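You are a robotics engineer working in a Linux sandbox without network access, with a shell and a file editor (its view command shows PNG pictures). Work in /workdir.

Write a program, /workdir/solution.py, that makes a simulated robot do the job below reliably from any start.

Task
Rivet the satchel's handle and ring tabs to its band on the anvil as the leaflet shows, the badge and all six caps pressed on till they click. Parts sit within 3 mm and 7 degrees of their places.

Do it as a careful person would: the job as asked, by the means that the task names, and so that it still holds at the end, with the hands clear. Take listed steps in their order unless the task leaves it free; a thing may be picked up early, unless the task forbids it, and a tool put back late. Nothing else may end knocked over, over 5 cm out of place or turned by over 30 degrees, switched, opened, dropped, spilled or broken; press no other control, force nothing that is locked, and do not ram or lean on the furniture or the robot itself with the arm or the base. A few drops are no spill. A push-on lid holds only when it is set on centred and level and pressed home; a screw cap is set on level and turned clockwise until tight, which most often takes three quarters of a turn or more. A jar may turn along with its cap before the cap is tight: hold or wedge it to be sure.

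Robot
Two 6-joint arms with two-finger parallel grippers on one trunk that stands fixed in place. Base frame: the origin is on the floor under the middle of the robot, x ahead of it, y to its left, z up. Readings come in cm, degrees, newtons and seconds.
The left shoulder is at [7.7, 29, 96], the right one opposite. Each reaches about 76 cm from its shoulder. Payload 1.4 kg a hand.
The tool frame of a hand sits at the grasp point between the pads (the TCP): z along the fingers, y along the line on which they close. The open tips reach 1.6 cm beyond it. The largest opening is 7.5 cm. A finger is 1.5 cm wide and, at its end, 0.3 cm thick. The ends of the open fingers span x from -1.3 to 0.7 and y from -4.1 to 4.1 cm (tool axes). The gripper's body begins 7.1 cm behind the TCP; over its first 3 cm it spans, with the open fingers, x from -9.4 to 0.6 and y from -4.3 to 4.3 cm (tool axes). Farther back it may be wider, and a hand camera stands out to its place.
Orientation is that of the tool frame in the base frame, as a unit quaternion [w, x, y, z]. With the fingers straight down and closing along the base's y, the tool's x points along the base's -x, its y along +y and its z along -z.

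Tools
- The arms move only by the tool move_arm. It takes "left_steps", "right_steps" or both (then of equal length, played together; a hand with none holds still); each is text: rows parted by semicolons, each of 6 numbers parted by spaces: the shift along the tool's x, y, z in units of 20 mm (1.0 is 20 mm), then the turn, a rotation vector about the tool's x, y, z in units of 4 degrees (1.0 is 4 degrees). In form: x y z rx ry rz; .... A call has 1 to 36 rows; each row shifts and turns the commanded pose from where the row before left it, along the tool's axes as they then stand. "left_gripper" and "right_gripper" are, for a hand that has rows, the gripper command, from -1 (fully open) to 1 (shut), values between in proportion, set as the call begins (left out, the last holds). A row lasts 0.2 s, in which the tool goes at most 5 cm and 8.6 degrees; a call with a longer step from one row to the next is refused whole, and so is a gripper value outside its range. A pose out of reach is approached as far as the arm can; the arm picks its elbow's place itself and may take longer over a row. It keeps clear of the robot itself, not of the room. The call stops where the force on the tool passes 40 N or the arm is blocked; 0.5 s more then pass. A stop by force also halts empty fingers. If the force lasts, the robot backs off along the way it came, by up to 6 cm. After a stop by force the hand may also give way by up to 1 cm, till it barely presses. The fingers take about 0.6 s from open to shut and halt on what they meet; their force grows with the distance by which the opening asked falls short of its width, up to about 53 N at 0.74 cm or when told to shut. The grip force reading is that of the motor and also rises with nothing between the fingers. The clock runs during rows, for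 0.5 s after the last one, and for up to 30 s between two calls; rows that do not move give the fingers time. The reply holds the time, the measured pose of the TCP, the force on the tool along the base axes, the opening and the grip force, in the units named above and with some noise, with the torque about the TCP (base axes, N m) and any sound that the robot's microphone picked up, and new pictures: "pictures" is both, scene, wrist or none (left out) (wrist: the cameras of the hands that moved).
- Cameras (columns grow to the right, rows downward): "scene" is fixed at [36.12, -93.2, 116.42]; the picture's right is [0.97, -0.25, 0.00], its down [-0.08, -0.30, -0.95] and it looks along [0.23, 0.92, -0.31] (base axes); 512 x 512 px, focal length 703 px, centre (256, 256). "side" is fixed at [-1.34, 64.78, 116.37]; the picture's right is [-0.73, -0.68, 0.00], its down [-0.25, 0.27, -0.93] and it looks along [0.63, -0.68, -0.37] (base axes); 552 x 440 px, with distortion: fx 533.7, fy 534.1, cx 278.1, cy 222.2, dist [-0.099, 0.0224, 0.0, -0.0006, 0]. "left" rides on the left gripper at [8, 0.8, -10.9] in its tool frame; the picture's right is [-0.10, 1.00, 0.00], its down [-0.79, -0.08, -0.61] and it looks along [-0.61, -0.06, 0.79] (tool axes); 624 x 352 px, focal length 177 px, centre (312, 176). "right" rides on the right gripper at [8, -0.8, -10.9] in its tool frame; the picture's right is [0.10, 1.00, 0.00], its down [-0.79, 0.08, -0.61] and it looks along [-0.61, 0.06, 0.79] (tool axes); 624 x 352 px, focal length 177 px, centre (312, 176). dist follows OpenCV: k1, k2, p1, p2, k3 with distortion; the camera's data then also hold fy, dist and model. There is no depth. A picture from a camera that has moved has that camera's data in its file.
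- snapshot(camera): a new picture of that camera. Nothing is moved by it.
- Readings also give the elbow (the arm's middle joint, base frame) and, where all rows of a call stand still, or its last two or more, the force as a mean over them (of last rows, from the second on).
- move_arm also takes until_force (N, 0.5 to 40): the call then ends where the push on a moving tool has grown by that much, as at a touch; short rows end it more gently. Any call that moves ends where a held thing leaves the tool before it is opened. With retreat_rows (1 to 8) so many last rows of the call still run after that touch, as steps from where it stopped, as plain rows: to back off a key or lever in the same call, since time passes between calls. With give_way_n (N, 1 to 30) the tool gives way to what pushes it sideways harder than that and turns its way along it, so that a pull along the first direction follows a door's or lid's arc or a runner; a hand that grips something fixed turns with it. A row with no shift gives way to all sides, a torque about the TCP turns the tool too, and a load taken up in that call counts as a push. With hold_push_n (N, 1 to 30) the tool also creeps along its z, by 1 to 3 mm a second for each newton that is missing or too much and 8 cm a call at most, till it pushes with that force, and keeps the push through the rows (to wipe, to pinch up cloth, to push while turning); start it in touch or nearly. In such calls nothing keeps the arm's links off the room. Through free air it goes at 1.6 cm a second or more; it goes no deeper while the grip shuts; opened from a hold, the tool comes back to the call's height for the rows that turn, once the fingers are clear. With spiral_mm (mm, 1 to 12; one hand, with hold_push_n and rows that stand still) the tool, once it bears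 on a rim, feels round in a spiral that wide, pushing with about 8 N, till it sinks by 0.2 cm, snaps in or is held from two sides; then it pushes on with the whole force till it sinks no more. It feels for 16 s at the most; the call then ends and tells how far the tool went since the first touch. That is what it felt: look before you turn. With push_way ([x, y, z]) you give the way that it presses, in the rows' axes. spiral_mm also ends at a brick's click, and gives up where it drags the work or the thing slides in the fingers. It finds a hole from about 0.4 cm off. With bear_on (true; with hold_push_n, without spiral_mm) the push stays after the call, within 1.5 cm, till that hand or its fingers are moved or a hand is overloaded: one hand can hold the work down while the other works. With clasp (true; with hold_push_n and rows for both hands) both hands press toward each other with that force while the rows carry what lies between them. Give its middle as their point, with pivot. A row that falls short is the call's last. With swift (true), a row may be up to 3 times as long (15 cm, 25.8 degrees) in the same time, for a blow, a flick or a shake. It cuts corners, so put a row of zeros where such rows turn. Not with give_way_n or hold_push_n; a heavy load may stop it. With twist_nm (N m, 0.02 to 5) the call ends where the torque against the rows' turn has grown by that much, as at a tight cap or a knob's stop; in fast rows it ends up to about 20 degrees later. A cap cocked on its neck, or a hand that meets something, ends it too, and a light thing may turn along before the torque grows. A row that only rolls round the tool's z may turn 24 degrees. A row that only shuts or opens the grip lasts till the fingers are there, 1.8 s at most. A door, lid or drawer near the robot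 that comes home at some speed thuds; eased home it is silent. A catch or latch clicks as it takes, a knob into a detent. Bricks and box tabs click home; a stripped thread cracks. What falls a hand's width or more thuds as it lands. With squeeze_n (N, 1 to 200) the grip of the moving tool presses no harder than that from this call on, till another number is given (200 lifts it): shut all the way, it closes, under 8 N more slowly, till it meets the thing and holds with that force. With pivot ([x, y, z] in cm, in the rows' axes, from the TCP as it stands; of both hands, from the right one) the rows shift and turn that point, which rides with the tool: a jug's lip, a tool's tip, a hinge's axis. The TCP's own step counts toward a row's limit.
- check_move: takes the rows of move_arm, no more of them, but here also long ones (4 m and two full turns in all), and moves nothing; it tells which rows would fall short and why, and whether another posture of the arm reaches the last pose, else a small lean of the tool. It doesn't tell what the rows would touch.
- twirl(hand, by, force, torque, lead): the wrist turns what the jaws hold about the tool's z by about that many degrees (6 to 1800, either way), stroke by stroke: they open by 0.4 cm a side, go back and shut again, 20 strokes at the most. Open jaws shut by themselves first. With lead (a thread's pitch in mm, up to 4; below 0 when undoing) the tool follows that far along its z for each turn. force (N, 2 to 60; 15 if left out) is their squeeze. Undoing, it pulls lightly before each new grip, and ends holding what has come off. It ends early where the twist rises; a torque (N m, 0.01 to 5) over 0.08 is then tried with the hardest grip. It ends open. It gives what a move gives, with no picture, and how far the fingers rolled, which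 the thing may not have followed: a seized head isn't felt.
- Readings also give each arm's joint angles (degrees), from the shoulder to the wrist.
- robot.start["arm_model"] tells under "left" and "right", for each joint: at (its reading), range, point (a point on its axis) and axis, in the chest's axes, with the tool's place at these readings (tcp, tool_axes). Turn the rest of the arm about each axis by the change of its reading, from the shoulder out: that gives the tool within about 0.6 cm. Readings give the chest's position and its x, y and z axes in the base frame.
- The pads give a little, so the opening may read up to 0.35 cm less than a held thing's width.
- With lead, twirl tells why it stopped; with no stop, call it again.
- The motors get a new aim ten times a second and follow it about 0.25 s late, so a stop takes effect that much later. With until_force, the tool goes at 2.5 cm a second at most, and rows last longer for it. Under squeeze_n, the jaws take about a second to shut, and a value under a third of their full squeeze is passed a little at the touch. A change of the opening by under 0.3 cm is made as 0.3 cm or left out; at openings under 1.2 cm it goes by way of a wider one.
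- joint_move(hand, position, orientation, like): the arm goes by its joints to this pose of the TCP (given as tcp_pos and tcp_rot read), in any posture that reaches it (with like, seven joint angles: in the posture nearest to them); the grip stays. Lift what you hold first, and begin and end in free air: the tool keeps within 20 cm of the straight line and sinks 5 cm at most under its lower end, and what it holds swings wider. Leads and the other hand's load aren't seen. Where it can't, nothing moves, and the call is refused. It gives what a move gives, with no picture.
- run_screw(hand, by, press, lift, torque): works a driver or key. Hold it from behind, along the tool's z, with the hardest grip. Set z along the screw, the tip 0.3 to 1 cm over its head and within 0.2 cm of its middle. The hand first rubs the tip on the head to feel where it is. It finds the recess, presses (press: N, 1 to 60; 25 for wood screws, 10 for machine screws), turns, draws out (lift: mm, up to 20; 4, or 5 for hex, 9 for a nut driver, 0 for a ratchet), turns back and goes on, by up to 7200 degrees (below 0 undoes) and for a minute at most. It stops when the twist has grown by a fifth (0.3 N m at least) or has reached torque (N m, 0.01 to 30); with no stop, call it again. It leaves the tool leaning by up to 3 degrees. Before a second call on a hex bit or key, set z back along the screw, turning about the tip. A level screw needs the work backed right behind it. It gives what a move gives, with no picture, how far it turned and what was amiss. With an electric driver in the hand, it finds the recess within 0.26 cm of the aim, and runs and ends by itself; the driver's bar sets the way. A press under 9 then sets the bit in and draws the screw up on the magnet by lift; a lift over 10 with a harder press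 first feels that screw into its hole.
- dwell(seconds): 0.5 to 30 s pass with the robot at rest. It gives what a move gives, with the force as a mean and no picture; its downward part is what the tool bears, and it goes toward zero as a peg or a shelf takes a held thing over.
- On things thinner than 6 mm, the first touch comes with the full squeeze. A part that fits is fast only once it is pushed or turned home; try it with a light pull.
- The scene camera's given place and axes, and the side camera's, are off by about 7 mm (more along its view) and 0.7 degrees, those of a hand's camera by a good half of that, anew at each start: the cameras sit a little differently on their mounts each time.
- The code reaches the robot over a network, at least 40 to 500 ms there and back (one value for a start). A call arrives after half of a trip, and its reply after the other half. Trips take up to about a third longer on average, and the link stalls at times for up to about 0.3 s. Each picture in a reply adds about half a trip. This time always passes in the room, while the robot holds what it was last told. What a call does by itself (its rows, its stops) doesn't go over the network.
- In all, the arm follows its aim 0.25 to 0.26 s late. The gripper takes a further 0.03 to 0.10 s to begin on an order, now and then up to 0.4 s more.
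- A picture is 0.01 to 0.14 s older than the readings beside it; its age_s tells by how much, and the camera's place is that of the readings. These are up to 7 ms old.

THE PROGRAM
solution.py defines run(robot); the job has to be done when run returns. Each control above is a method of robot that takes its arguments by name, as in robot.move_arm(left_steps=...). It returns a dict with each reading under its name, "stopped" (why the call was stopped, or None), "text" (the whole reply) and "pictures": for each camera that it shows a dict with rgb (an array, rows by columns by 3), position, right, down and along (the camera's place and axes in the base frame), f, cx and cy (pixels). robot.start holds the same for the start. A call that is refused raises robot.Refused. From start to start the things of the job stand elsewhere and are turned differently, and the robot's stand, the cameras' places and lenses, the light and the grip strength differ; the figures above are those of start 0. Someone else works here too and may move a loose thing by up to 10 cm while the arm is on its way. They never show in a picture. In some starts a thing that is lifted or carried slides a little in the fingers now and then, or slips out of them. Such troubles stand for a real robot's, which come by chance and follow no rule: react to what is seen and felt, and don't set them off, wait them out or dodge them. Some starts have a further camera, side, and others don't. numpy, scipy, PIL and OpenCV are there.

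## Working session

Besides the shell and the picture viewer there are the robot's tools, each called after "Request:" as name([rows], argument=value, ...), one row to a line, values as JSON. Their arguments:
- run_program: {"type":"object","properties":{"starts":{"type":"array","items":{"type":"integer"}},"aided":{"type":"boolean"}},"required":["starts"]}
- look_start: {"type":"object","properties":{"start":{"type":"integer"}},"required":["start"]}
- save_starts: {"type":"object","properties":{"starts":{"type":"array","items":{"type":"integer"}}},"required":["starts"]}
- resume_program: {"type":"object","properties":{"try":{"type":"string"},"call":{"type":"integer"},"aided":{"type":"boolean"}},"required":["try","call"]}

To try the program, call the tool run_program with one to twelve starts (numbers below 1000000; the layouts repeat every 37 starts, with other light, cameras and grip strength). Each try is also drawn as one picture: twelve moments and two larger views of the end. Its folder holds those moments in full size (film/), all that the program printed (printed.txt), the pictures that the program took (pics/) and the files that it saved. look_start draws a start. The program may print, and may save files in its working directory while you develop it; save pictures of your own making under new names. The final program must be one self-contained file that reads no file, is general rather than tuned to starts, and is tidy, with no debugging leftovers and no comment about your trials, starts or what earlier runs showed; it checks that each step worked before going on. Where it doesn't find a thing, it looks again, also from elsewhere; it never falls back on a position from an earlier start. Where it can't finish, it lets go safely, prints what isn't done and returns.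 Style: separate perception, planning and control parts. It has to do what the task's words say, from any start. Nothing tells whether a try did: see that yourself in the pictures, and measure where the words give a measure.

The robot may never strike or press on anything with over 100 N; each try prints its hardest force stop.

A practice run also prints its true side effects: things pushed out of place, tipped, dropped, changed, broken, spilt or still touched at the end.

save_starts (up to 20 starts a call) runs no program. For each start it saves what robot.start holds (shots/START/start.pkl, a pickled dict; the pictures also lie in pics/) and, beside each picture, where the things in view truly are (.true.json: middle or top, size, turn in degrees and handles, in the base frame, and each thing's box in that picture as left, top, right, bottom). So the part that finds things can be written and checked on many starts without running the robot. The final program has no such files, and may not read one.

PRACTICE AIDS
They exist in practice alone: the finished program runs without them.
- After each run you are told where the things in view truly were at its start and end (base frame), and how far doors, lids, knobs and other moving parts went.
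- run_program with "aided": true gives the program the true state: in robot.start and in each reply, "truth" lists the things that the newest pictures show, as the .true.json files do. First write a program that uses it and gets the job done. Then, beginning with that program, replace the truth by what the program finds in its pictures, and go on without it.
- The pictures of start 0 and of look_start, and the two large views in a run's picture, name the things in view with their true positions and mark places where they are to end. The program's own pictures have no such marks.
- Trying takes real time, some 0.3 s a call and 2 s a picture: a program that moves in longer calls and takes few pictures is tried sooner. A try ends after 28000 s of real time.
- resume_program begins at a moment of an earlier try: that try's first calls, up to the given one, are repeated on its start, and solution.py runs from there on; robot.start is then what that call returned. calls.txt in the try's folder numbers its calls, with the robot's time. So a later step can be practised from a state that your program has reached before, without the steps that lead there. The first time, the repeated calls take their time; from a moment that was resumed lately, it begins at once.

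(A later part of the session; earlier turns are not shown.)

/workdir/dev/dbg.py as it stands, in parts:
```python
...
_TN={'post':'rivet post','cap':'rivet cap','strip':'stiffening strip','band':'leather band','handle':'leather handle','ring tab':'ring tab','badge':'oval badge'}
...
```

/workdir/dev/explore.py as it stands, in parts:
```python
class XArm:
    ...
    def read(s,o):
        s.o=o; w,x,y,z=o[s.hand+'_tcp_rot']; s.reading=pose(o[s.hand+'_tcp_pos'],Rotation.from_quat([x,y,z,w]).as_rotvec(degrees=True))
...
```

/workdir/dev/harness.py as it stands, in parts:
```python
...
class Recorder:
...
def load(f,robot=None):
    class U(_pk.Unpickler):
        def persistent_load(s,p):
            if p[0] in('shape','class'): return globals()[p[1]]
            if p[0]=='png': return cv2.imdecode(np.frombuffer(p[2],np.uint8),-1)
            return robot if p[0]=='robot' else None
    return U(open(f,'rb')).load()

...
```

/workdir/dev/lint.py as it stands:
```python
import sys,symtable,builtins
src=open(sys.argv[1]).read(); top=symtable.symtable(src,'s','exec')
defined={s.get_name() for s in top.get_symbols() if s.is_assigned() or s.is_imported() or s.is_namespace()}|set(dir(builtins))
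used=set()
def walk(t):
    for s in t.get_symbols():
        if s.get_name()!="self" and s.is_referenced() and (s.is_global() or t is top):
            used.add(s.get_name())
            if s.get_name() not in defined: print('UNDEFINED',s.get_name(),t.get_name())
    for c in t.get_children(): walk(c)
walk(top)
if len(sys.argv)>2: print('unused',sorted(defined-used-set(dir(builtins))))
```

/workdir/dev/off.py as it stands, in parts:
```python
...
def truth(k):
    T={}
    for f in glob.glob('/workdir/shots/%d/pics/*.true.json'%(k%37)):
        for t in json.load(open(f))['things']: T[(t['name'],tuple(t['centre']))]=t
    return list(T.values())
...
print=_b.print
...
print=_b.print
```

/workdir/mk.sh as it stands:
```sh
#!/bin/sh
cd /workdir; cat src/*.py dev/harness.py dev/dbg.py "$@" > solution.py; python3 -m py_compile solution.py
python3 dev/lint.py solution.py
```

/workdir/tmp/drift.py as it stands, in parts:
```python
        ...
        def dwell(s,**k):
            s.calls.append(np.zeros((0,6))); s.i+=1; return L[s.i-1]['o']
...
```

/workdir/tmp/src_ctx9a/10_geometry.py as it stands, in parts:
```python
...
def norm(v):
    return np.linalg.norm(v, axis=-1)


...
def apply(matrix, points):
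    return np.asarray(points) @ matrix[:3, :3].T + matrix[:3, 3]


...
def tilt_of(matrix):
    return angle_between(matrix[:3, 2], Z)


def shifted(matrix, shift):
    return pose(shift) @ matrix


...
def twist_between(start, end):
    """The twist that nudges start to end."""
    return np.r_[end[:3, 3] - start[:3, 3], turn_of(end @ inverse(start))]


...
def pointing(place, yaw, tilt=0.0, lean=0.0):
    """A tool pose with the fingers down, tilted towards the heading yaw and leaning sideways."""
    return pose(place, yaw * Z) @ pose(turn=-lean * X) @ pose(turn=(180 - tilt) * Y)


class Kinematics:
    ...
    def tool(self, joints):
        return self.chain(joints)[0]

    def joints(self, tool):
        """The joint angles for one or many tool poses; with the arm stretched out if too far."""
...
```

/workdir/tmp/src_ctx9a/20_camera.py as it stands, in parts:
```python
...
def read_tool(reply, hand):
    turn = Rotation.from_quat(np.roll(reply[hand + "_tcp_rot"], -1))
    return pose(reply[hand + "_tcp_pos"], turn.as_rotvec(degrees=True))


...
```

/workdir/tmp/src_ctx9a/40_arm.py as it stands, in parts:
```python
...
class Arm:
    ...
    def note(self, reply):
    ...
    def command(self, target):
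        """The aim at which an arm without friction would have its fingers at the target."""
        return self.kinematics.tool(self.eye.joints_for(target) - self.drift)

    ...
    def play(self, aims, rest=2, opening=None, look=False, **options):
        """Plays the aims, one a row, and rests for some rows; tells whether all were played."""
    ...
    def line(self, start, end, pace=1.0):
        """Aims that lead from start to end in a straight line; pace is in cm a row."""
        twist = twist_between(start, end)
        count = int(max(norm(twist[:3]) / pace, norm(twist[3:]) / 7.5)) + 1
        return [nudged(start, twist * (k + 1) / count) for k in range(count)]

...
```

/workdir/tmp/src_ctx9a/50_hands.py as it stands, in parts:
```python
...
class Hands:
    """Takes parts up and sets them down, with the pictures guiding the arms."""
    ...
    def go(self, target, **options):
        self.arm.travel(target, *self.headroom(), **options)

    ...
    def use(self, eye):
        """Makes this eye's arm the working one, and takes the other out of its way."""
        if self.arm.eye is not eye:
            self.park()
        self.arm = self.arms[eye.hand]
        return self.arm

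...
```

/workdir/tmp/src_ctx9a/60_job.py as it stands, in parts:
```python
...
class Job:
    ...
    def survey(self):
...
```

View /workdir/tmp/a.png

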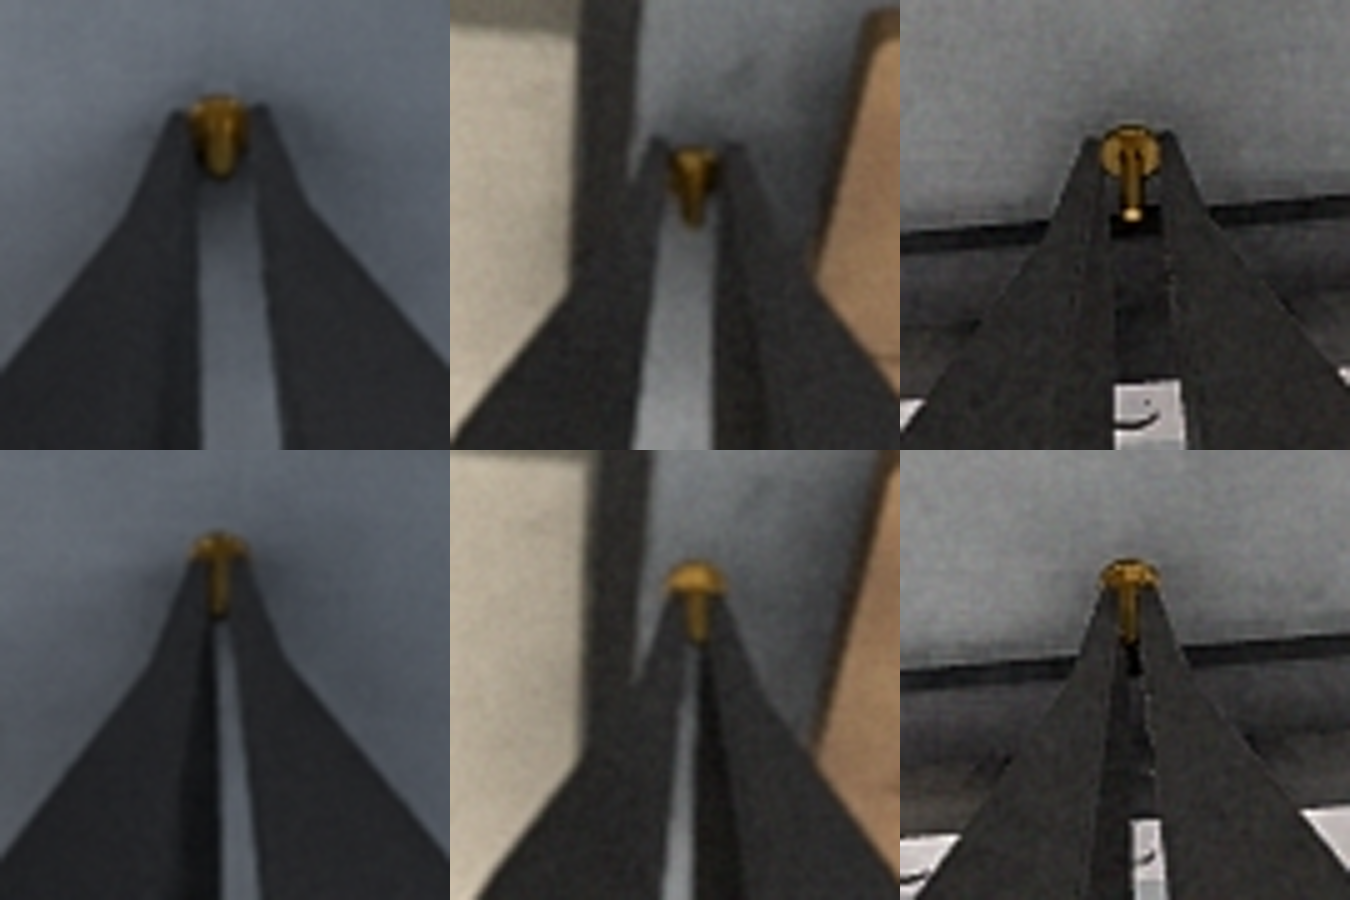

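```bash
cd /workdir && for k in 0 2 3 4 5 9 16 25; do echo "== $k"; grep "MAP" runs/042_start$k/dev.txt | head -22 | awk '{printf "%s%s(%s,%s,%s)%s ", $2, ($3=="True"?"":"!"), $4,$5,$6,$7}'; echo; done
```

```text
== 0

== 2
0(0.035,-0.042,0.3)-0.069 1!(-0.448,-0.162,0.1)1.197 0!(0.387,0.392,0.0)-0.382 0(0.142,0.343,0.1)-0.020 1(0.175,0.141,0.0)-0.032 2(0.094,0.042,0.2)-0.037 3(0.016,-0.023,0.2)-0.037 4(-0.124,-0.058,2.8)-0.057 5(-0.051,0.013,0.1)-0.061 6(-0.100,-0.035,0.1)-0.041 7(-0.110,-0.153,0.1)-0.037 8(-0.219,0.021,-0.1)-0.082 9(-0.038,-0.087,-0.2)-0.066 10(-0.097,0.005,2.9)-0.080 11(0.154,-0.185,-0.0)-0.088 12(-0.011,0.009,0.0)-0.061 13(0.023,0.049,-0.2)-0.063 14(-0.058,0.036,-0.0)-0.055 15(-0.078,-0.060,0.1)-0.090 16(0.012,-0.052,-2.8)-0.071 17(-0.034,-0.159,-0.4)-0.051 18(-0.148,-0.116,2.7)-0.089 
== 3
0(-0.225,0.198,0.3)-0.032 1(0.003,-0.019,0.1)-0.143 2(-0.098,0.166,0.1)-0.019 3(0.034,-0.039,0.2)-0.131 4(-0.227,0.134,3.0)-0.005 5(-0.132,0.179,0.0)-0.044 6(-0.019,-0.043,0.1)-0.163 7(-0.014,-0.038,0.1)-0.177 8(-0.220,0.132,0.1)-0.066 9(-0.029,0.268,-0.2)-0.050 10(-0.276,0.079,2.9)-0.068 11(-0.019,-0.046,0.1)-0.189 12(0.015,-0.054,0.1)-0.200 13(-0.014,-0.024,0.2)-0.191 14(-0.188,0.268,0.2)-0.095 15(-0.016,-0.038,0.1)-0.183 16(0.013,-0.040,-2.9)-0.197 17(-0.189,0.051,0.0)-0.071 18(-0.044,-0.017,2.8)-0.207 19(-0.049,-0.017,2.9)-0.209 
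== 4
0(-0.015,-0.254,-0.1)-0.024 1(-0.019,0.035,0.1)-0.135 2(-0.009,0.039,0.2)-0.114 3(0.309,0.130,-0.0)0.001 4(0.175,-0.134,2.8)-0.051 5(0.058,-0.213,0.2)-0.019 6(0.002,0.039,0.2)-0.150 7(-0.004,0.046,0.1)-0.107 8(0.006,0.000,0.2)-0.124 9(0.064,0.162,-0.2)-0.015 10(0.008,-0.150,3.0)-0.038 11(0.126,0.051,-0.2)-0.028 12(0.201,0.099,-0.1)-0.038 13(0.077,-0.120,-0.1)-0.041 14(0.180,-0.073,0.0)-0.052 15(0.264,0.040,0.1)-0.047 16(-0.045,-0.236,-3.1)-0.054 17(0.157,0.061,-0.2)-0.049 18(0.107,-0.083,2.7)-0.060 19(0.154,-0.023,2.7)-0.056 0(0.123,-0.133,-0.2)-0.027 1(0.105,-0.146,-0.1)-0.015 
== 5
0(-0.128,-0.392,-0.2)-0.010 1(0.046,-0.313,-0.3)-0.010 2(0.073,-0.053,-0.0)-0.032 3(-0.137,0.012,0.2)-0.123 4(-0.156,-0.057,2.8)-0.130 5(0.076,-0.124,-0.2)-0.029 6(-0.131,0.001,-0.0)-0.125 7(0.092,-0.026,0.1)-0.040 8(-0.044,-0.152,-0.2)-0.033 9(-0.143,-0.027,-0.0)-0.133 10(-0.178,0.003,3.1)-0.110 11(0.282,0.005,-0.2)-0.026 12(-0.154,-0.008,0.0)-0.144 13(-0.198,-0.015,-0.0)-0.140 14!(-0.999,-0.715,0.1)1.418 0(-0.029,-0.326,-0.3)0.105 1(-0.005,-0.221,-0.3)0.113 2(0.173,-0.083,-0.2)0.113 3(-0.045,-0.046,-0.0)0.106 4(-0.173,0.096,3.1)0.094 5(-0.141,-0.043,-0.0)0.105 6(-0.056,-0.032,0.0)0.103 
== 9
0(0.131,0.126,0.2)-0.024 1(0.025,0.337,0.3)-0.006 2(0.100,0.155,0.1)-0.044 3(0.096,0.193,0.1)-0.033 4(-0.036,-0.006,2.7)-0.164 5(-0.143,0.378,-0.0)-0.055 6(-0.063,0.006,0.3)-0.162 7(-0.052,-0.032,-0.0)-0.142 8(-0.202,0.206,-0.0)-0.044 9(-0.019,0.017,-0.3)-0.133 10(-0.100,0.248,2.9)-0.024 11(0.213,-0.061,-0.1)-0.039 12(0.077,0.160,-0.0)-0.061 13(0.049,0.197,-0.2)-0.132 14(0.040,0.188,0.1)-0.132 15(-0.213,0.251,0.3)-0.103 16(-0.074,0.017,-2.9)-0.151 17(-0.067,-0.026,-0.2)-0.161 18(-0.097,0.034,2.7)-0.164 19(0.182,-0.142,2.9)-0.160 0(-0.201,0.126,-0.1)0.004 1(-0.014,0.014,-0.2)-0.095 
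== 16
0(0.047,-0.013,0.4)-0.145 1(0.025,-0.011,-0.0)-0.133 2(0.021,-0.031,-0.1)-0.132 3(0.166,-0.177,-0.0)-0.010 4(-0.010,-0.000,2.6)-0.089 5(0.281,0.011,0.4)-0.008 6(0.053,-0.028,0.2)-0.141 7(0.030,-0.021,0.1)-0.132 8(0.044,-0.013,-0.0)-0.122 9(0.226,-0.089,-0.2)-0.021 10(0.181,-0.073,2.9)-0.040 11(0.351,-0.204,0.2)-0.028 12(0.064,-0.016,0.2)-0.153 13(0.036,-0.009,-0.2)-0.160 14(0.040,-0.002,-0.1)-0.163 15(0.015,0.004,-0.1)-0.142 16(0.284,-0.084,-2.8)-0.016 17(0.306,-0.238,-0.2)-0.006 18!(0.072,-0.195,2.1)0.452 0(0.039,-0.028,-0.3)-0.141 1(0.029,-0.005,0.1)-0.142 2(0.201,-0.158,0.0)-0.004 
== 25
0(-0.352,-0.327,-0.1)0.035 1(-0.029,-0.207,-0.1)0.010 2(-0.062,-0.179,-0.0)0.011 3(0.122,0.036,-0.2)0.016 4(-0.077,0.011,3.0)-0.154 5(-0.094,-0.347,-0.0)-0.032 6(0.201,-0.292,-0.3)0.004 7(0.192,-0.155,-0.3)-0.045 8(-0.058,-0.195,-0.0)-0.019 9(-0.100,0.002,-0.1)-0.151 10(-0.086,-0.018,3.1)-0.144 11(-0.006,0.007,-0.1)-0.167 12(0.164,0.080,0.0)-0.037 13(-0.068,0.031,-0.1)-0.162 14(-0.001,0.020,0.1)-0.170 15(0.144,-0.080,-0.0)-0.026 16(-0.198,-0.284,-3.2)0.003 17(0.009,0.055,-0.1)-0.147 18(0.020,0.042,3.1)-0.171 19(0.029,0.043,2.9)-0.159 
```

```bash
cd /workdir && grep -B7 -A4 "MAP [0-9]* False" runs/042_start{2,5,16}/dev.txt | cut -c14-260 | head -70; grep -h "stopped in" runs/042_start*/log.txt | cut -c1-200 | sort | uniq -c
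```

```text
t2/dev.txt-   dab [-0.04  0.02 -0.24] seen [-0.06  0.09 -0.12 -0.23  0.07  0.38] h 77.25 [-1.1  0.7  2.4]
t2/dev.txt-   levelled [0.01 0.12 0.15] None
t2/dev.txt-  in hand [1.0] [0.02 0.   0.03 0.01 0.13 0.03] w 1.67 None
t2/dev.txt-   dab [ 0.14  0.06 -0.07] seen [ 0.07  0.1  -0.07 -0.2   0.13  0.35] h 77.38 [ 0.4 -0.7  4. ]
t2/dev.txt-  MAP 0 True 0.035 -0.042 0.3 -0.069 -0.07 [46.49  8.85]
t2/dev.txt-  in hand [1.0] [0.02 0.   0.04 0.02 0.23 0.09] w 1.67 None
t2/dev.txt-   dab [ 0.01 -0.22  1.19] seen [-0.16 -0.45  1.28 -0.57 -0.41  0.12] h 78.65 [-1.5  0.5  1.3] stopped in row 2 (left hand): the force on the tool passed its limit at 40 N (the readings are from after the stop); the commanded pose is no
t2/dev.txt:  MAP 1 False -0.448 -0.162 0.1 1.197 1.28 [46.49  8.85]
t2/dev.txt-  in hand [1.0] [0.03 0.   0.03 0.02 0.12 0.1 ] w 1.67 None
t2/dev.txt-   dab [-0.14  0.03 -0.49] seen [-0.2   0.1  -0.4   0.08  0.69 -0.15] h 76.95 [-1.7  0.7  5. ]
t2/dev.txt-  in hand [1.0] [0.03 0.   0.03 0.02 0.11 0.09] w 1.67 None
t2/dev.txt-   dab [-0.11  0.1  -0.45] seen [-0.18  0.15 -0.4   0.21  0.68  0.05] h 76.96 [-0.6 -0.3  6.3]

t2/dev.txt-  in hand [1.0] [ 0.01 -0.01 -0.01  0.13 -0.1   0.36] w 1.71 None
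t2/dev.txt-  in hand [1.0] [ 0.01 -0.01 -0.01  0.13 -0.1   0.36] w 1.71 None
t2/dev.txt-  in hand [1.0] [ 0.01 -0.   -0.01  0.13 -0.09  0.35] w 1.71 None
t2/dev.txt-   dab [-0.45  0.35 -0.86] seen [-0.52  0.4  -0.84  0.32  1.14 -0.06] h 76.58 [ 0.6 -0.6  0.3]
t2/dev.txt-   levelled [0.04 0.5  0.43] None
t2/dev.txt-  in hand [1.0] [0.29 0.02 0.16 0.14 0.14 0.24] w 1.71 None
t2/dev.txt-   dab [ 0.42  0.2  -0.14] seen [ 0.39  0.39 -0.3  -0.04 -0.16  0.02] h 77.07 [-0.4  0.6  2.8]
t2/dev.txt:  MAP 0 False 0.387 0.392 0.0 -0.382 -0.30 [46.27  9.58]
t2/dev.txt-  in hand [0.96] [ 0.01 -0.    0.03  0.07  0.25  0.24] w 1.71 None
t2/dev.txt-   dab [ 0.13  0.06 -0.35] seen [ 0.06  0.08 -0.33  0.06  0.05 -0.25] h 77.08 [-0.4 -0.   2.5]
t2/dev.txt-  in hand [1.0] [ 0.01 -0.01  0.03  0.07  0.24  0.24] w 1.71 None
t2/dev.txt-   dab [ 0.06  0.03 -0.36] seen [-0.01  0.06 -0.33  0.    0.1   0.09] h 77.10 [0.2 0.2 2.1]

t5/dev.txt-   dab [-0.01  0.04 -0.07] seen [-0.    0.05 -0.11 -0.11 -0.18  0.02] h 77.26 [-1.6  0.9  3.7]
t5/dev.txt-  MAP 12 True -0.154 -0.008 0.0 -0.144 -0.11 [56.59  3.88]
t5/dev.txt-  in hand [1.0] [-0.05 -0.   -0.03 -0.01  0.02  0.01] w 3.83 None
t5/dev.txt-   dab [ 0.05  0.05 -0.06] seen [ 0.07  0.03 -0.09 -0.36 -0.16 -0.  ] h 77.26 [-0.1 -0.6  3. ]
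t5/dev.txt-  MAP 13 True -0.198 -0.015 -0.0 -0.140 -0.09 [56.54  3.96]
t5/dev.txt-  in hand [0.97] [-0.05 -0.   -0.02  0.05  0.16 -0.09] w 3.83 None
t5/dev.txt-   dab [ 0.81 -0.31  1.49] seen [ 0.88 -0.55  1.68 -1.47 -2.55  0.11] h 78.82 [ 0.6 -0.1  0.2] stopped in row 20 (left hand): the force on the tool passed its limit at 44 N (the readings are from after the stop); the commanded pose is n
t5/dev.txt:  MAP 14 False -0.999 -0.715 0.1 1.418 1.68 [56.54  3.96]
t5/dev.txt-  in hand [0.97] [-0.05 -0.   -0.03  0.   -0.01 -0.01] w 3.83 None
t5/dev.txt-   dab [-0.6   0.25 -0.32] seen [-0.69  0.36 -0.43  0.85  1.03 -0.03] h 76.84 [-1.9  0.3  7.3]
t5/dev.txt-  in hand [0.97] [-0.05 -0.01 -0.03 -0.01  0.02 -0.  ] w 3.83 None
t5/dev.txt-  in hand [1.0] [-0.05 -0.   -0.03 -0.02 -0.    0.01] w 3.83 None

t16/dev.txt-   dab [-0.04  0.03 -0.  ] seen [-0.11  0.17 -0.   -0.11  0.08  0.23] h 77.43 [ 0.8 -1.1  4.4]
t16/dev.txt-  MAP 16 True 0.284 -0.084 -2.8 -0.016 -0.00 [36.68  3.86]
t16/dev.txt-  in hand [0.95] [-0.02  0.   -0.01  0.    0.   -0.03] w 1.68 None
t16/dev.txt-   dab [-0.03  0.08  0.01] seen [-0.14  0.21 -0.01 -0.08  0.43 -0.19] h 77.44 [ 0.  -0.6  4.6]
t16/dev.txt-  MAP 17 True 0.306 -0.238 -0.2 -0.006 -0.01 [36.69  3.86]
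t16/dev.txt-  in hand [0.9] [ 0.01  0.    0.01  0.1  -0.11  0.49] w 1.68 None
t16/dev.txt-   dab [ 0.16 -0.19  0.47] seen [ 0.04 -0.08  0.42 -0.84 -0.31 -0.94] h 77.90 [-0.2 -4.3 21. ] stopped in row 15 (left hand): the force on the tool passed its limit at 40 N (the readings are from after the stop); the commanded pose is 
t16/dev.txt:  MAP 18 False 0.072 -0.195 2.1 0.452 0.42 [36.93  3.72]
t16/dev.txt-  in hand [0.86] [-0.    0.    0.    0.09 -0.07  0.47] w 1.68 None
t16/dev.txt-   dab [ 0.02  0.04 -0.15] seen [-0.11  0.1  -0.15  0.14  0.37  0.48] h 77.30 [ 0.4 -0.6  4.9]
t16/dev.txt-  DABS badge left 1
t16/dev.txt- RESULT badge at 0.0 cm from  q 0.89 [ 0.03  0.17  0.08 -0.65 -0.32 -1.44] None call 430
      1 stopped in row 15 (left hand): the force on the tool passed its limit at 40 N (the readings are from after the stop); the commanded pose is now the measured one
      1 stopped in row 2 (left hand): the force on the tool passed its limit at 40 N (the readings are from after the stop); the commanded pose is now the measured one
      1 stopped in row 20 (left hand): the force on the tool passed its limit at 44 N (the readings are from after the stop); the commanded pose is now the measured one
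```

```bash
cd /workdir && cat > tmp/s1.py <<'EOF'
exec(open('/workdir/dev/off.py').read())
import sys
for d in sys.argv[1:]:
  for f in sorted(glob.glob('/workdir/runs/'+d+'/survey.pkl')):
    k=int(f.split('start')[1].split('/')[0]); S=load(f); sc=S['sc']; T=truth(k); V=S['V']
    names={v:k for k,v in _TN.items()}
    off=np.median([np.array(min([t for t in T if t['name']==_TN[b.shape.name]] or [dict(centre=[0,0,0])],key=lambda t:norm(np.array(t['centre'])-b.place))['centre'])-apply(b.pose,b.shape.middle) for b in sc.loose],0)
    o=[]
    for b in sc.loose:
        c=apply(b.pose,b.shape.middle)+off; L=[t for t in T if t['name'] in names]; t=min(L,key=lambda t:norm(np.array(t['centre'])-c)); e=np.array(t['centre'])-c
        if norm(e)<2.5 and (norm(e[:2])>.45 or names[t['name']]!=b.shape.name or abs(t['tilt']-tilt_of(b.pose))>30): o.append('%s(%.0f,%.0f)t%d=%s t%d %s'%(b.shape.name,*c[:2],tilt_of(b.pose),names[t['name']],t['tilt'],e.round(1)))
    miss=['%s(%.0f,%.0f,%.1f)'%(names[t['name']],*t['centre']) for t in T if t['name'] in names and min(norm(apply(b.pose,b.shape.middle)+off-t['centre']) for b in sc.loose)>1.5]
    print(f.split('/')[3],'views',len(V),sum(v.eye.hand=='left' for v in V[20:]),'n',len(sc.loose),'off',off.round(1),'WRONG',o,'MISSING',miss)
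    for e in {v.eye:0 for v in V}: print('    ',e.hand,e.errors.round(2),'slack',np.std([v.slack for v in V if v.eye is e],0).round(2))
EOF
python3 tmp/s1.py '042_start*'
```

```text
042_start0 views 36 11 n 18 off [0.8 0.7 0. ] WRONG [] MISSING []
     right [ 0.19 -0.67 -0.24  0.    2.07 -1.63 -0.   -0.03 -0.16 -0.2   0.06  0.04  0.    0.11 -0.08 -0.17 -0.96 -0.2   0.12] slack [0.05 0.01 0.02 0.02 0.07 0.04]
     left [ 0.06 -0.84  0.28  3.05 -1.41  2.8  -0.01 -0.08  0.17  0.32 -0.03  0.09 -0.01 -0.08 -0.12 -0.05  0.56  0.18 -0.23] slack [0.05 0.04 0.04 0.03 0.05 0.05]
042_start1 views 36 13 n 16 off [0.8 0.1 0. ] WRONG ['cap(25,1)t90=cap t0 [ 0.1  0.2 -0.1]'] MISSING ['post(41,-0,75.6)', 'post(42,-18,76.0)']
     right [-0.67  0.23  0.13  1.49 -1.93 -3.25 -0.02 -0.1  -0.27 -0.21 -0.02  0.05 -0.07 -0.08 -0.18 -0.14 -0.02 -0.22  0.46] slack [0.04 0.02 0.04 0.02 0.09 0.03]
     left [-0.68 -0.93 -0.1   3.16 -1.28 -0.34  0.02 -0.1   0.35  0.38  0.01  0.06 -0.03 -0.16 -0.08 -0.07  0.35  0.11 -0.35] slack [0.07 0.07 0.08 0.05 0.05 0.05]
042_start16 views 36 14 n 17 off [0.7 0.3 0. ] WRONG ['cap(50,-23)t0=cap t0 [ 0.2  0.5 -0.1]'] MISSING ['post(43,-18,74.8)']
     right [-0.37  0.63 -0.74  0.51  0.9   2.05 -0.02 -0.01 -0.34 -0.62 -0.02  0.02 -0.07  0.14 -0.05  0.02 -0.85 -0.25  0.68] slack [0.07 0.03 0.06 0.04 0.09 0.06]
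     left [-0.51 -1.06  0.33  1.91 -2.4   1.71  0.02 -0.12  0.4   0.25  0.04  0.12  0.1   0.03 -0.   -0.08  0.25  0.28 -0.34] slack [0.06 0.05 0.06 0.04 0.06 0.08]
042_start2 views 36 13 n 17 off [1.1 0.1 0. ] WRONG ['cap(29,-19)t90=cap t0 [ 0.4  0.2 -0.1]', 'post(28,-24)t0=post t0 [ 0.5  0.2 -0.1]'] MISSING ['ring tab(30,2,75.5)']
     right [-0.42 -0.51  0.65  0.16  0.56  3.05 -0.02 -0.08  0.02  0.04 -0.01  0.01 -0.11 -0.01 -0.16 -0.08 -1.05 -0.04  0.4 ] slack [0.04 0.02 0.03 0.02 0.06 0.03]
     left [-0.58 -1.28  0.94  3.35 -1.74 -1.94  0.01 -0.08  0.3  -0.34  0.06  0.07  0.01  0.16 -0.08 -0.15  0.79 -0.01 -0.27] slack [0.06 0.05 0.06 0.05 0.1  0.07]
042_start21 views 36 10 n 17 off [0.6 0.5 0. ] WRONG [] MISSING ['post(28,-12,74.8)']
     right [ 0.05  0.09 -0.11  1.42  1.92 -0.11 -0.04 -0.04  0.24 -0.54  0.04  0.07 -0.06  0.11 -0.09 -0.13 -0.04 -0.05  0.26] slack [0.06 0.03 0.04 0.03 0.09 0.04]
     left [-0.1  -0.62  0.27  0.16 -0.93  2.99 -0.01 -0.16  0.41 -0.02 -0.03  0.12 -0.01 -0.16 -0.    0.04 -0.29  0.24 -0.12] slack [0.06 0.03 0.04 0.04 0.07 0.06]
042_start25 views 34 5 n 15 off [0.3 0.9 0. ] WRONG [] MISSING ['post(71,-9,74.8)', 'badge(48,-2,75.6)']
     right [-0.13 -0.16 -0.23  1.02  0.69 -2.28 -0.01 -0.14 -0.13  0.41  0.03 -0.08  0.06  0.07 -0.04 -0.09 -0.26 -0.43  0.41] slack [0.09 0.02 0.04 0.04 0.03 0.05]
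     left [-0.05 -0.28 -0.39 -1.16 -1.88  2.49 -0.   -0.15  0.11  0.3  -0.04  0.01 -0.08 -0.13 -0.01  0.05 -0.68  0.37  0.25] slack [0.07 0.03 0.05 0.04 0.06 0.06]
042_start3 views 36 13 n 18 off [ 0.9 -0.1  0. ] WRONG [] MISSING []
     right [-0.02  0.24 -0.03  0.74  0.12  1.12 -0.03 -0.14 -0.09 -0.26  0.07  0.07 -0.07 -0.07  0.13 -0.01 -0.68 -0.25  0.37] slack [0.06 0.04 0.04 0.03 0.07 0.03]
     left [-0.13 -1.02  0.48  2.4   0.5   1.16  0.   -0.12  0.18 -0.15 -0.04  0.   -0.01 -0.05  0.03  0.08  0.02  0.2  -0.17] slack [0.08 0.03 0.04 0.03 0.08 0.07]
042_start31 views 36 11 n 17 off [ 1.1 -0.3  0. ] WRONG ['cap(49,-11)t179=cap t0 [0.  0.3 0. ]'] MISSING ['post(69,-4,74.8)']
     right [ 0.3  -0.55 -0.02  2.4   1.05  1.6   0.   -0.12 -0.12 -0.13  0.01  0.02 -0.05  0.01  0.07  0.06 -0.3  -0.13  0.08] slack [0.05 0.02 0.03 0.03 0.06 0.04]
     left [ 0.23 -0.87  0.22  1.72  1.03  0.17 -0.   -0.09  0.19 -0.1  -0.02 -0.   -0.06 -0.08 -0.08 -0.02 -0.3   0.16  0.01] slack [0.04 0.02 0.03 0.03 0.05 0.06]
042_start4 views 36 11 n 14 off [0.2 0.1 0. ] WRONG [] MISSING ['post(54,-29,74.8)', 'post(44,-27,76.0)', 'post(51,-27,74.8)', 'ring tab(30,-32,75.5)']
     right [-0.17 -0.57  0.63 -2.38  0.3   1.73 -0.01 -0.   -0.12 -0.89 -0.02  0.16 -0.05  0.09 -0.11 -0.05 -0.78 -0.04  0.4 ] slack [0.05 0.03 0.03 0.02 0.11 0.09]
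     left [-0.16 -0.88  0.42 -0.91  0.31  1.77  0.02 -0.17  0.09 -0.01  0.01  0.11 -0.    0.08  0.06  0.02 -0.66 -0.01 -0.01] slack [0.06 0.04 0.04 0.02 0.05 0.03]
042_start5 views 36 10 n 18 off [0.7 0.1 0. ] WRONG [] MISSING []
     right [-0.06  0.11 -0.02  2.03  0.25 -2.83 -0.02 -0.03 -0.12 -0.15 -0.03 -0.03 -0.06  0.04 -0.08 -0.03  0.33  0.04  0.55] slack [0.07 0.03 0.04 0.02 0.07 0.04]
     left [ 0.03 -0.64  0.24 -0.33  0.34  0.41 -0.01 -0.1   0.22  0.12  0.01  0.12  0.07  0.12 -0.12 -0.11 -0.85 -0.02  0.13] slack [0.06 0.04 0.04 0.02 0.05 0.05]
042_start8 views 36 13 n 17 off [ 0.9 -0.4  0. ] WRONG ['cap(26,9)t90=cap t0 [0.1 0.1 0. ]'] MISSING ['post(41,-2,74.8)']
     right [ 0.13 -0.03  0.24  1.77 -1.08  3.14 -0.02 -0.09 -0.18  0.11  0.01  0.04 -0.12 -0.16 -0.1  -0.08  0.37 -0.36  0.4 ] slack [0.08 0.02 0.04 0.03 0.07 0.04]
     left [ 0.25 -0.81  0.03  0.85  2.48  4.05  0.01 -0.1   0.15 -0.    0.   -0.01 -0.09 -0.19  0.06  0.   -0.68  0.26 -0.02] slack [0.05 0.04 0.03 0.04 0.06 0.05]
042_start9 views 36 12 n 17 off [ 0.5 -0.4  0. ] WRONG [] MISSING ['post(31,-16,74.8)']
     right [-0.08 -0.37  0.35  0.98 -0.31  2.22 -0.02 -0.11  0.05  0.07 -0.01  0.03 -0.07  0.08  0.05  0.07  0.17 -0.12  0.21] slack [0.04 0.02 0.04 0.02 0.06 0.03]
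     left [-0.05 -1.03  0.65 -0.16  1.72  2.97  0.   -0.11  0.16 -0.34 -0.02  0.08 -0.01 -0.04  0.03  0.04 -0.62  0.05  0.04] slack [0.04 0.04 0.03 0.03 0.08 0.07]
```

```bash
cd /workdir && python3 tmp/s1.py '040_start*' | grep -v "^    "; diff tmp/src_ctx8a/30_plan.py src/30_plan.py | tail -32; diff tmp/src_ctx8a/23_find.py src/23_find.py; diff tmp/src_ctx8a/10_geometry.py src/10_geometry.py
```

```text
040_start0 views 36 10 n 18 off [0.8 0.7 0. ] WRONG ['cap(69,-24)t90=cap t0 [-0.   0.2 -0. ]'] MISSING []
040_start1 views 36 12 n 18 off [0.8 0.1 0. ] WRONG [] MISSING []
040_start13 views 36 11 n 18 off [ 0.  -0.4  0.1] WRONG ['cap(45,-8)t90=cap t0 [-0.  -0.1  0. ]'] MISSING []
040_start16 views 36 12 n 18 off [0.7 0.3 0. ] WRONG [] MISSING []
040_start2 views 36 11 n 18 off [1.2 0.1 0. ] WRONG [] MISSING []
040_start25 views 32 6 n 17 off [0.2 0.7 0. ] WRONG [] MISSING ['post(71,-9,74.8)']
040_start3 views 36 11 n 18 off [ 0.9 -0.1  0. ] WRONG [] MISSING []
040_start31 views 34 10 n 17 off [ 1.2 -0.2  0. ] WRONG [] MISSING ['post(69,-4,74.8)']
040_start4 views 36 5 n 17 off [-0.   0.2  0.1] WRONG [] MISSING ['ring tab(36,8,75.5)']
040_start5 views 32 8 n 17 off [0.8 0.2 0. ] WRONG [] MISSING ['ring tab(63,0,75.5)']
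040_start8 views 36 13 n 18 off [ 0.8 -0.5  0. ] WRONG [] MISSING []
040_start9 views 36 11 n 18 off [ 0.5 -0.3  0. ] WRONG ['cap(52,16)t90=cap t0 [ 0.1 -0.1  0. ]'] MISSING []
>         flat parts, across the block, where their ends can be taken again."""
243,247c252,260
<         others = self.scene.standing(body)
<         for spot, yaw in itertools.product(self.free_spots(body), ALL_ROUND):
<             flat = pose(spot, yaw * Z)
<             corners = apply(inverse(self.scene.bench) @ flat, body.shape.corners)
<             if corners[:, 0].min() > self.FRONT and clearance(body.shape, flat, others) > 1.0:
---
>         blocks = [other for other in self.scene.fixtures if other.shape is BLOCK and body.shape in (STRIP, BAND)]
>         others = self.scene.standing(body, *blocks)
>         flats = ([block.pose @ pose((0, y, BLOCK_TOP), yaw * Z)
>                   for block in blocks for y in (0, -4, 4) for yaw in (0, -15, 15, 180, 165, 195)]
>                  or [pose(spot, yaw * Z) for spot in self.free_spots(body) for yaw in ALL_ROUND])
>         for flat in flats:
>             front = apply(inverse(self.scene.bench) @ flat, body.shape.corners)[:, 0].min()
>             gap = clearance(body.shape, flat, others)
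>             if gap > 0.15 if blocks else gap > 1.0 and front > self.FRONT:
275c288
<         yield from heapq.merge(*(self.transfers(spun.pose, rests, rolling_grasps(spun), obstacles, costs) for spun in spins),
---
>         yield from heapq.merge(*(self.transfers(spun.pose, rests, fallen_grasps(spun), obstacles, costs) for spun in spins),
278,279c291,293
<         grasps = rolling_grasps(body)
<         yield from self.transfers(body.pose, layings, grasps, obstacles, self.prospects(layings, rests, grasps, costs))
---
>         grasps = fallen_grasps(body, (-90, 90, 0, 180) if body.shape is CAP else (-90, 90, -70, 70, -110, 110))
>         prospects = self.prospects(layings, rests, fallen_grasps(body), costs)
>         yield from self.transfers(body.pose, layings, grasps, obstacles, prospects)
301c315
<             for yaw in ALL_ROUND for tilt in range(0, 41, 10) for beyond in (1.5, 3.5, 6) for rise in (0, 4)])
---
>             for yaw in ALL_ROUND for tilt in range(-20, 61, 10) for beyond in (1.5, 3.5, 6) for rise in (0, 4)])
196c196
<     return refit(body, match_at, poses, np.array([X, Z]), [view], blockers, 0.3 if body.shape in ROUND else 0.05)
---
>     return refit(body, match_at, poses, np.array([X, Z]), [view], blockers, 0.3 if body.shape.radius < 2.2 else 0.08)
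109c109
<     return (pose(place, yaw * Z) @ pose(turn=(180 - tilt) * Y) @ pose(turn=lean * X))
---
>     return pose(place, yaw * Z) @ pose(turn=-lean * X) @ pose(turn=(180 - tilt) * Y)
116a117
>     LEDGE = (9.5, -10.3)  # the x and z of its edge, from the arm's base
159a161,166
> 
>     def trunk_gap(self, tool):
>         """How far the camera, the gripper and the fingers are from the ledge at the trunk's front."""
>         balls = np.array([(8.8, -0.8 * self.sign, -12.2, 1), (-4.2, 0, -8.3, 1), (-1, 0, -1.4, 1)])
>         beyond = balls @ tool[..., [0, 2], :].swapaxes(-1, -2) - self.base[[0, 2]] - self.LEDGE
>         return np.min(norm(np.maximum(beyond, 0)) + np.minimum(beyond.max(-1), 0) - [2, 8.3, 3.6], -1)
```

```bash
cd /workdir && cat > tmp/pre.sh <<'EOF'
#!/bin/sh
# pre.sh run pattern nlines [occurrence]
grep -v "  cand\|^gone\|^rivets" /workdir/runs/$1/dev.txt | awk -v p="$2" -v n=$3 -v k=${4:-1} '{a[NR]=$0} $0~p{c++; if(c==k){for(i=NR-n;i<=NR;i++)print a[i]; exit}}' | cut -c1-${5:-170}
EOF
chmod +x tmp/pre.sh; tmp/pre.sh 042_start0 "post does not go" 75 | sed 's/  in hand/ ih/; s/T-est/T/' | awk '/ ih/{printf "%s\n",substr($0,1,75); next}{print}' | head -60
```

```text
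PLAN post at -9.6 cm from  post [ 65.7 -18.2  74. ]->[ 51.7 -11.3  76.4] right cost 1.7 tilt 40->40 az 15->75 at [0.3 0.1 1.1]
  gold 0.89 post [ 65.6 -18.2  74. ] t0 0.89
 seen q 1.00 [-0.05  0.05 -0.   -0.   -0.   -0.  ] [1.0] T [66.5, -17.4, 74.8] y-147 t0
 at grasp q 1.00 err [-0.03 -0.09 -0.04  0.11 -0.06 -0.25] [-1.17 -0.52  0.54]
 shut w 0.32 of 0.36 []
 ih [0.92] [-0.03 -0.   -0.   -0.    0.42 -0.  ] w 0.32 T [0.88 0.86 0.03] 
 ih [1.0] [ 0.02 -0.    0.01 -0.08 -0.3  -0.  ] w 0.32 T [0.84 0.84 0.1 ] t
 ih [1.0] [ 0.01 -0.    0.   -0.02  0.02 -0.  ] w 0.32 T [0.82 0.89 0.05] t
 ih [0.5, 0.0, 0.5, 0.0] [-0.02  0.   -0.    0.03  0.4   0.  ] w 0.32 T [0.
   dab [-0.12  0.1  -0.06] seen [-0.05  0.12 -0.02 -0.48 -0.21  0.4 ] h 76.59 [-0.4 -0.2  3.1]
   levelled [ 0.  0. -0.] T [0.85 0.82 0.05] t0/0
 ih [1.0] [ 0.04  0.    0.01 -0.02 -0.2   0.  ] w 0.32 T [0.83 0.81 0.09] t
   dab [ 0.05  0.25 -0.03] seen [ 0.09  0.21 -0.06  0.57 -0.24  0.49] h 76.58 [-2.  -0.5  4. ]
 ih [0.25, 0.38, 0.75, 0.67] [ 0.1  -0.   -0.42 -0.03  0.42 -0.  ] w 0.32 T
   dab [-0.09 -0.07 -0.2 ] seen [-0.12 -0.47  0.01 -0.8   0.45 -0.02] h 76.67 [-0.6 -0.6  3.7]
 ih [0.88] [ 0.07 -0.    0.02 -0.01 -0.08  0.  ] w 0.32 T [ 0.95  1.15 -0.1
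 ih [0.62, 0.75, 0.75, 0.62] [ 0.12  0.    0.03 -0.03 -0.44  0.  ] w 0.32 T
   dab [ 0.19 -0.11  0.07] seen [ 0.24 -0.06  0.12  0.38 -0.21  0.29] h 76.80 [-1.4 -1.   4.1]
   levelled [ 0.02  0.08 -0.03] T [ 0.95  1.13 -0.02] t1/0
 ih [0.88] [-0.02 -0.01  0.   -0.05  0.18  0.  ] w 0.32 T [ 0.93  1.17 -0.0
   dab [0.08 0.27 0.05] seen [ 0.1   0.41  0.04  0.25 -0.19  0.73] h 76.68 [ 0.  -0.2  3.8]
 ih [1.0] [-0.01 -0.01  0.01 -0.14 -0.06 -0.  ] w 0.32 T [ 0.89  1.13 -0.01
   dab [-0.03  0.29  0.08] seen [ 0.03  0.25  0.03  0.65 -0.43  0.67] h 76.67 [-0.1 -0.6  4. ]
 ih [1.0] [-0.02 -0.01  0.   -0.06  0.11  0.  ] w 0.32 T [ 0.94  1.11 -0.  
   dab [-0.11  0.21  0.03] seen [-0.06  0.21  0.03  0.35 -0.23  0.42] h 76.63 [-0.9 -0.2  3.4]
 ih [0.88] [-0.02 -0.01  0.   -0.04  0.15  0.  ] w 0.32 T [ 0.94  1.15 -0.0
   dab [0.06 0.04 0.07] seen [ 0.16 -0.04  0.03  0.36 -0.48  0.2 ] h 76.65 [-1.2 -0.1  3.9]
 ih [0.89] [-0.03 -0.   -0.    0.    0.14  0.  ] w 0.32 T [ 0.91  1.15 -0.0
   dab [-0.04  0.    0.07] seen [ 0.02  0.03  0.03  0.42 -0.46  0.44] h 76.64 [-0.8 -0.4  3.5]
 ih [0.88] [-0.02 -0.    0.   -0.05  0.05 -0.  ] w 0.32 T [ 0.9  1.1 -0. ] 
   dab [-0.03  0.02  0.08] seen [-0.    0.05  0.03  0.45 -0.24  0.18] h 76.65 [-0.4 -0.2  3.6]
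 ih [1.0] [-0.02 -0.01  0.   -0.08  0.06  0.  ] w 0.32 T [ 0.94  1.1  -0.01
   dab [ 0.13 -0.17  0.07] seen [ 0.16 -0.08  0.03  0.36 -0.49  0.24] h 76.65 [-0.6 -0.6  4.7]
 ih [0.89] [-0.03 -0.   -0.    0.05  0.29 -0.  ] w 0.32 T [ 0.94  1.13 -0. 
   dab [-0.14  0.13  0.07] seen [-0.1   0.12  0.03  0.22 -0.24  0.57] h 76.65 [-1.6 -0.   3.6]
 ih [0.88] [-0.02  0.   -0.   -0.02  0.09  0.  ] w 0.32 T [ 0.94  1.17 -0.0
 ih [1.0] [0.   0.01 0.01 0.08 0.22 0.  ] w 0.32 T [0.92 1.14 0.02] t0/0
   dab [ 0.11 -0.18 -0.03] seen [ 0.19 -0.2   0.   -0.24 -0.33 -0.07] h 76.61 [-0.4 -0.   4.4]
   levelled [ 0.    0.01 -0.  ] T [0.91 1.13 0.03] t0/0
 ih [0.5, 0.12, 0.38, 0.0] [-0.03 -0.01 -0.   -0.03  0.16 -0.  ] w 0.32 T [
   dab [0.15 0.01 0.  ] seen [ 0.21  0.08  0.01 -0.26 -0.15  0.47] h 76.60 [ 0.4 -0.3  4.4]
 ih [0.89] [-0.05 -0.01 -0.    0.05  0.53 -0.  ] w 0.32 T [0.89 1.12 0.  ] 
   dab [0.02 0.12 0.04] seen [ 0.07  0.08  0.02 -0.49 -0.04  0.25] h 76.59 [ 0.2 -0.2  4.4]
 ih [0.88] [-0.04 -0.01 -0.   -0.03  0.37  0.  ] w 0.32 T [0.92 1.06 0.02] 
   dab [-0.07  0.23  0.05] seen [-0.    0.16  0.    0.15 -0.31  0.4 ] h 76.59 [-0.8 -0.9  5.2]
 ih [0.88] [-0.05 -0.01 -0.01  0.02  0.46  0.  ] w 0.32 T [0.95 1.1  0.01] 
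   dab [ 0.07 -0.11  0.04] seen [ 0.08 -0.04  0.01 -0.08 -0.22  0.07] h 76.57 [ 0.5 -0.8  5.8]
 ih [0.88] [-0.07 -0.01 -0.01  0.02  0.43  0.  ] w 0.32 T [0.85 1.1  0.01] 
   dab [0.   0.2  0.05] seen [ 0.07  0.14  0.01  0.42 -0.05  0.38] h 76.58 [-0.1 -0.2  4.7]
 ih [0.75] [-0.05 -0.   -0.01 -0.03  0.26  0.  ] w 0.32 T [0.92 1.12 0.01] 
   dab [ 0.09 -0.05  0.06] seen [ 0.15 -0.12  0.02  0.01 -0.29  0.07] h 76.57 [-0.2 -0.4  4.8]
 ih [0.89] [-0.08 -0.01 -0.01  0.02  0.52  0.  ] w 0.32 T [ 0.87  1.06 -0. 
   dab [-0.02 -0.24  0.07] seen [-0.02 -0.14  0.03 -0.15  0.06  0.03] h 76.60 [-0.9 -0.7  5.3]
 ih [0.75] [-0.07 -0.   -0.01 -0.    0.19  0.  ] w 0.32 T [0.87 1.03 0.01] 
   dab [-0.    0.21  0.04] seen [ 0.01  0.25  0.01  0.45 -0.43  0.43] h 76.56 [-1.   0.2  3.8]
 ih [0.88] [-0.13 -0.01 -0.02 -0.01  0.68  0.  ] w 0.32 T [ 0.87  0.98 -0.0
 ih [1.0] [-0.09 -0.01 -0.02  0.07  0.   -0.  ] w 0.32 T [0.87 1.01 0.  ] t
   dab [0.02 0.   0.  ] seen [ 0.14 -0.15  0.02  0.64 -0.41 -0.29] h 76.56 [ 0.2 -0.5  5.5]
   levelled [ 0.01  0.02 -0.01] T [0.87 0.98 0.03] t1/0
 ih [0.75] [-0.   -0.    0.    0.   -0.08 -0.  ] w 0.32 T [0.84 0.99 0.03] 
```

```bash
cd /workdir && cat > dev/hop.py <<'EOF'
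def run(robot):
    robot=Recorder(robot); H=Hands(robot); rng=np.random.default_rng(0)
    for hand,place,yaw,tilt in (('right',(48,-6,83),40,20),('left',(44,10,83),30,10)):
        arm=H.use(H.arms[hand].eye); T=pointing(place,yaw,tilt); H.go(T,opening=0.4); K=arm.kinematics
        for mode in ('plain','swing','swing2','dither'):
            M=[];J=[]; t0=_time.time()
            for k in range(9):
                tg=shifted(T,np.r_[rng.uniform(-.12,.12,2),0])
                top,above,down=(arm.command(shifted(tg,h*Z)) for h in (1.65,.55,0))
                def off(a,s): return K.tool(K.joints(a)+s*np.array([.7,0,0,0,-2.0*1,1.5]))
                rise=shifted(arm.aim,max(top[2,3]-arm.aim[2,3],0)*Z); A=arm.line(arm.aim,rise,.8)
                if mode=='plain': A+=arm.line(rise,top,.5)
                elif mode=='swing': A+=[off(top,1)]*2+[off(top,.5),top]
                elif mode=='swing2': A+=[off(top,-1)]*2+[off(top,1)]*3+[off(top,.6),off(top,.3),off(top,.1),top]
                else: A+=[off(top,s) for s in (1,1,-.75,-.75,.55,.55,-.4,-.4,.3,.3,-.2,-.2,.12,.12,0)]
                A+=arm.line(top,above,.6)+arm.line(above,down,.2)
                arm.play(A)
                m=K.joints(read_tool(arm.reply,hand)); M.append(twist_between(down,K.tool(m))); J.append(m-K.joints(down))
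            M=np.array(M)[1:];J=np.array(J)[1:]
            print(hand,mode,'mean',M.mean(0),'sd',M.std(0),'J',J.mean(0),J.std(0),'real %.1f'%((_time.time()-t0)/9))
        j0=m
        for s in (1,2,4,8):
            arm.note(robot.dwell(seconds=s)); m=K.joints(read_tool(arm.reply,hand)); print('  dwell',s,m-K.joints(down),twist_between(down,K.tool(m))[:3])
EOF
./mk.sh dev/hop.py
```

```text
(no output)
```

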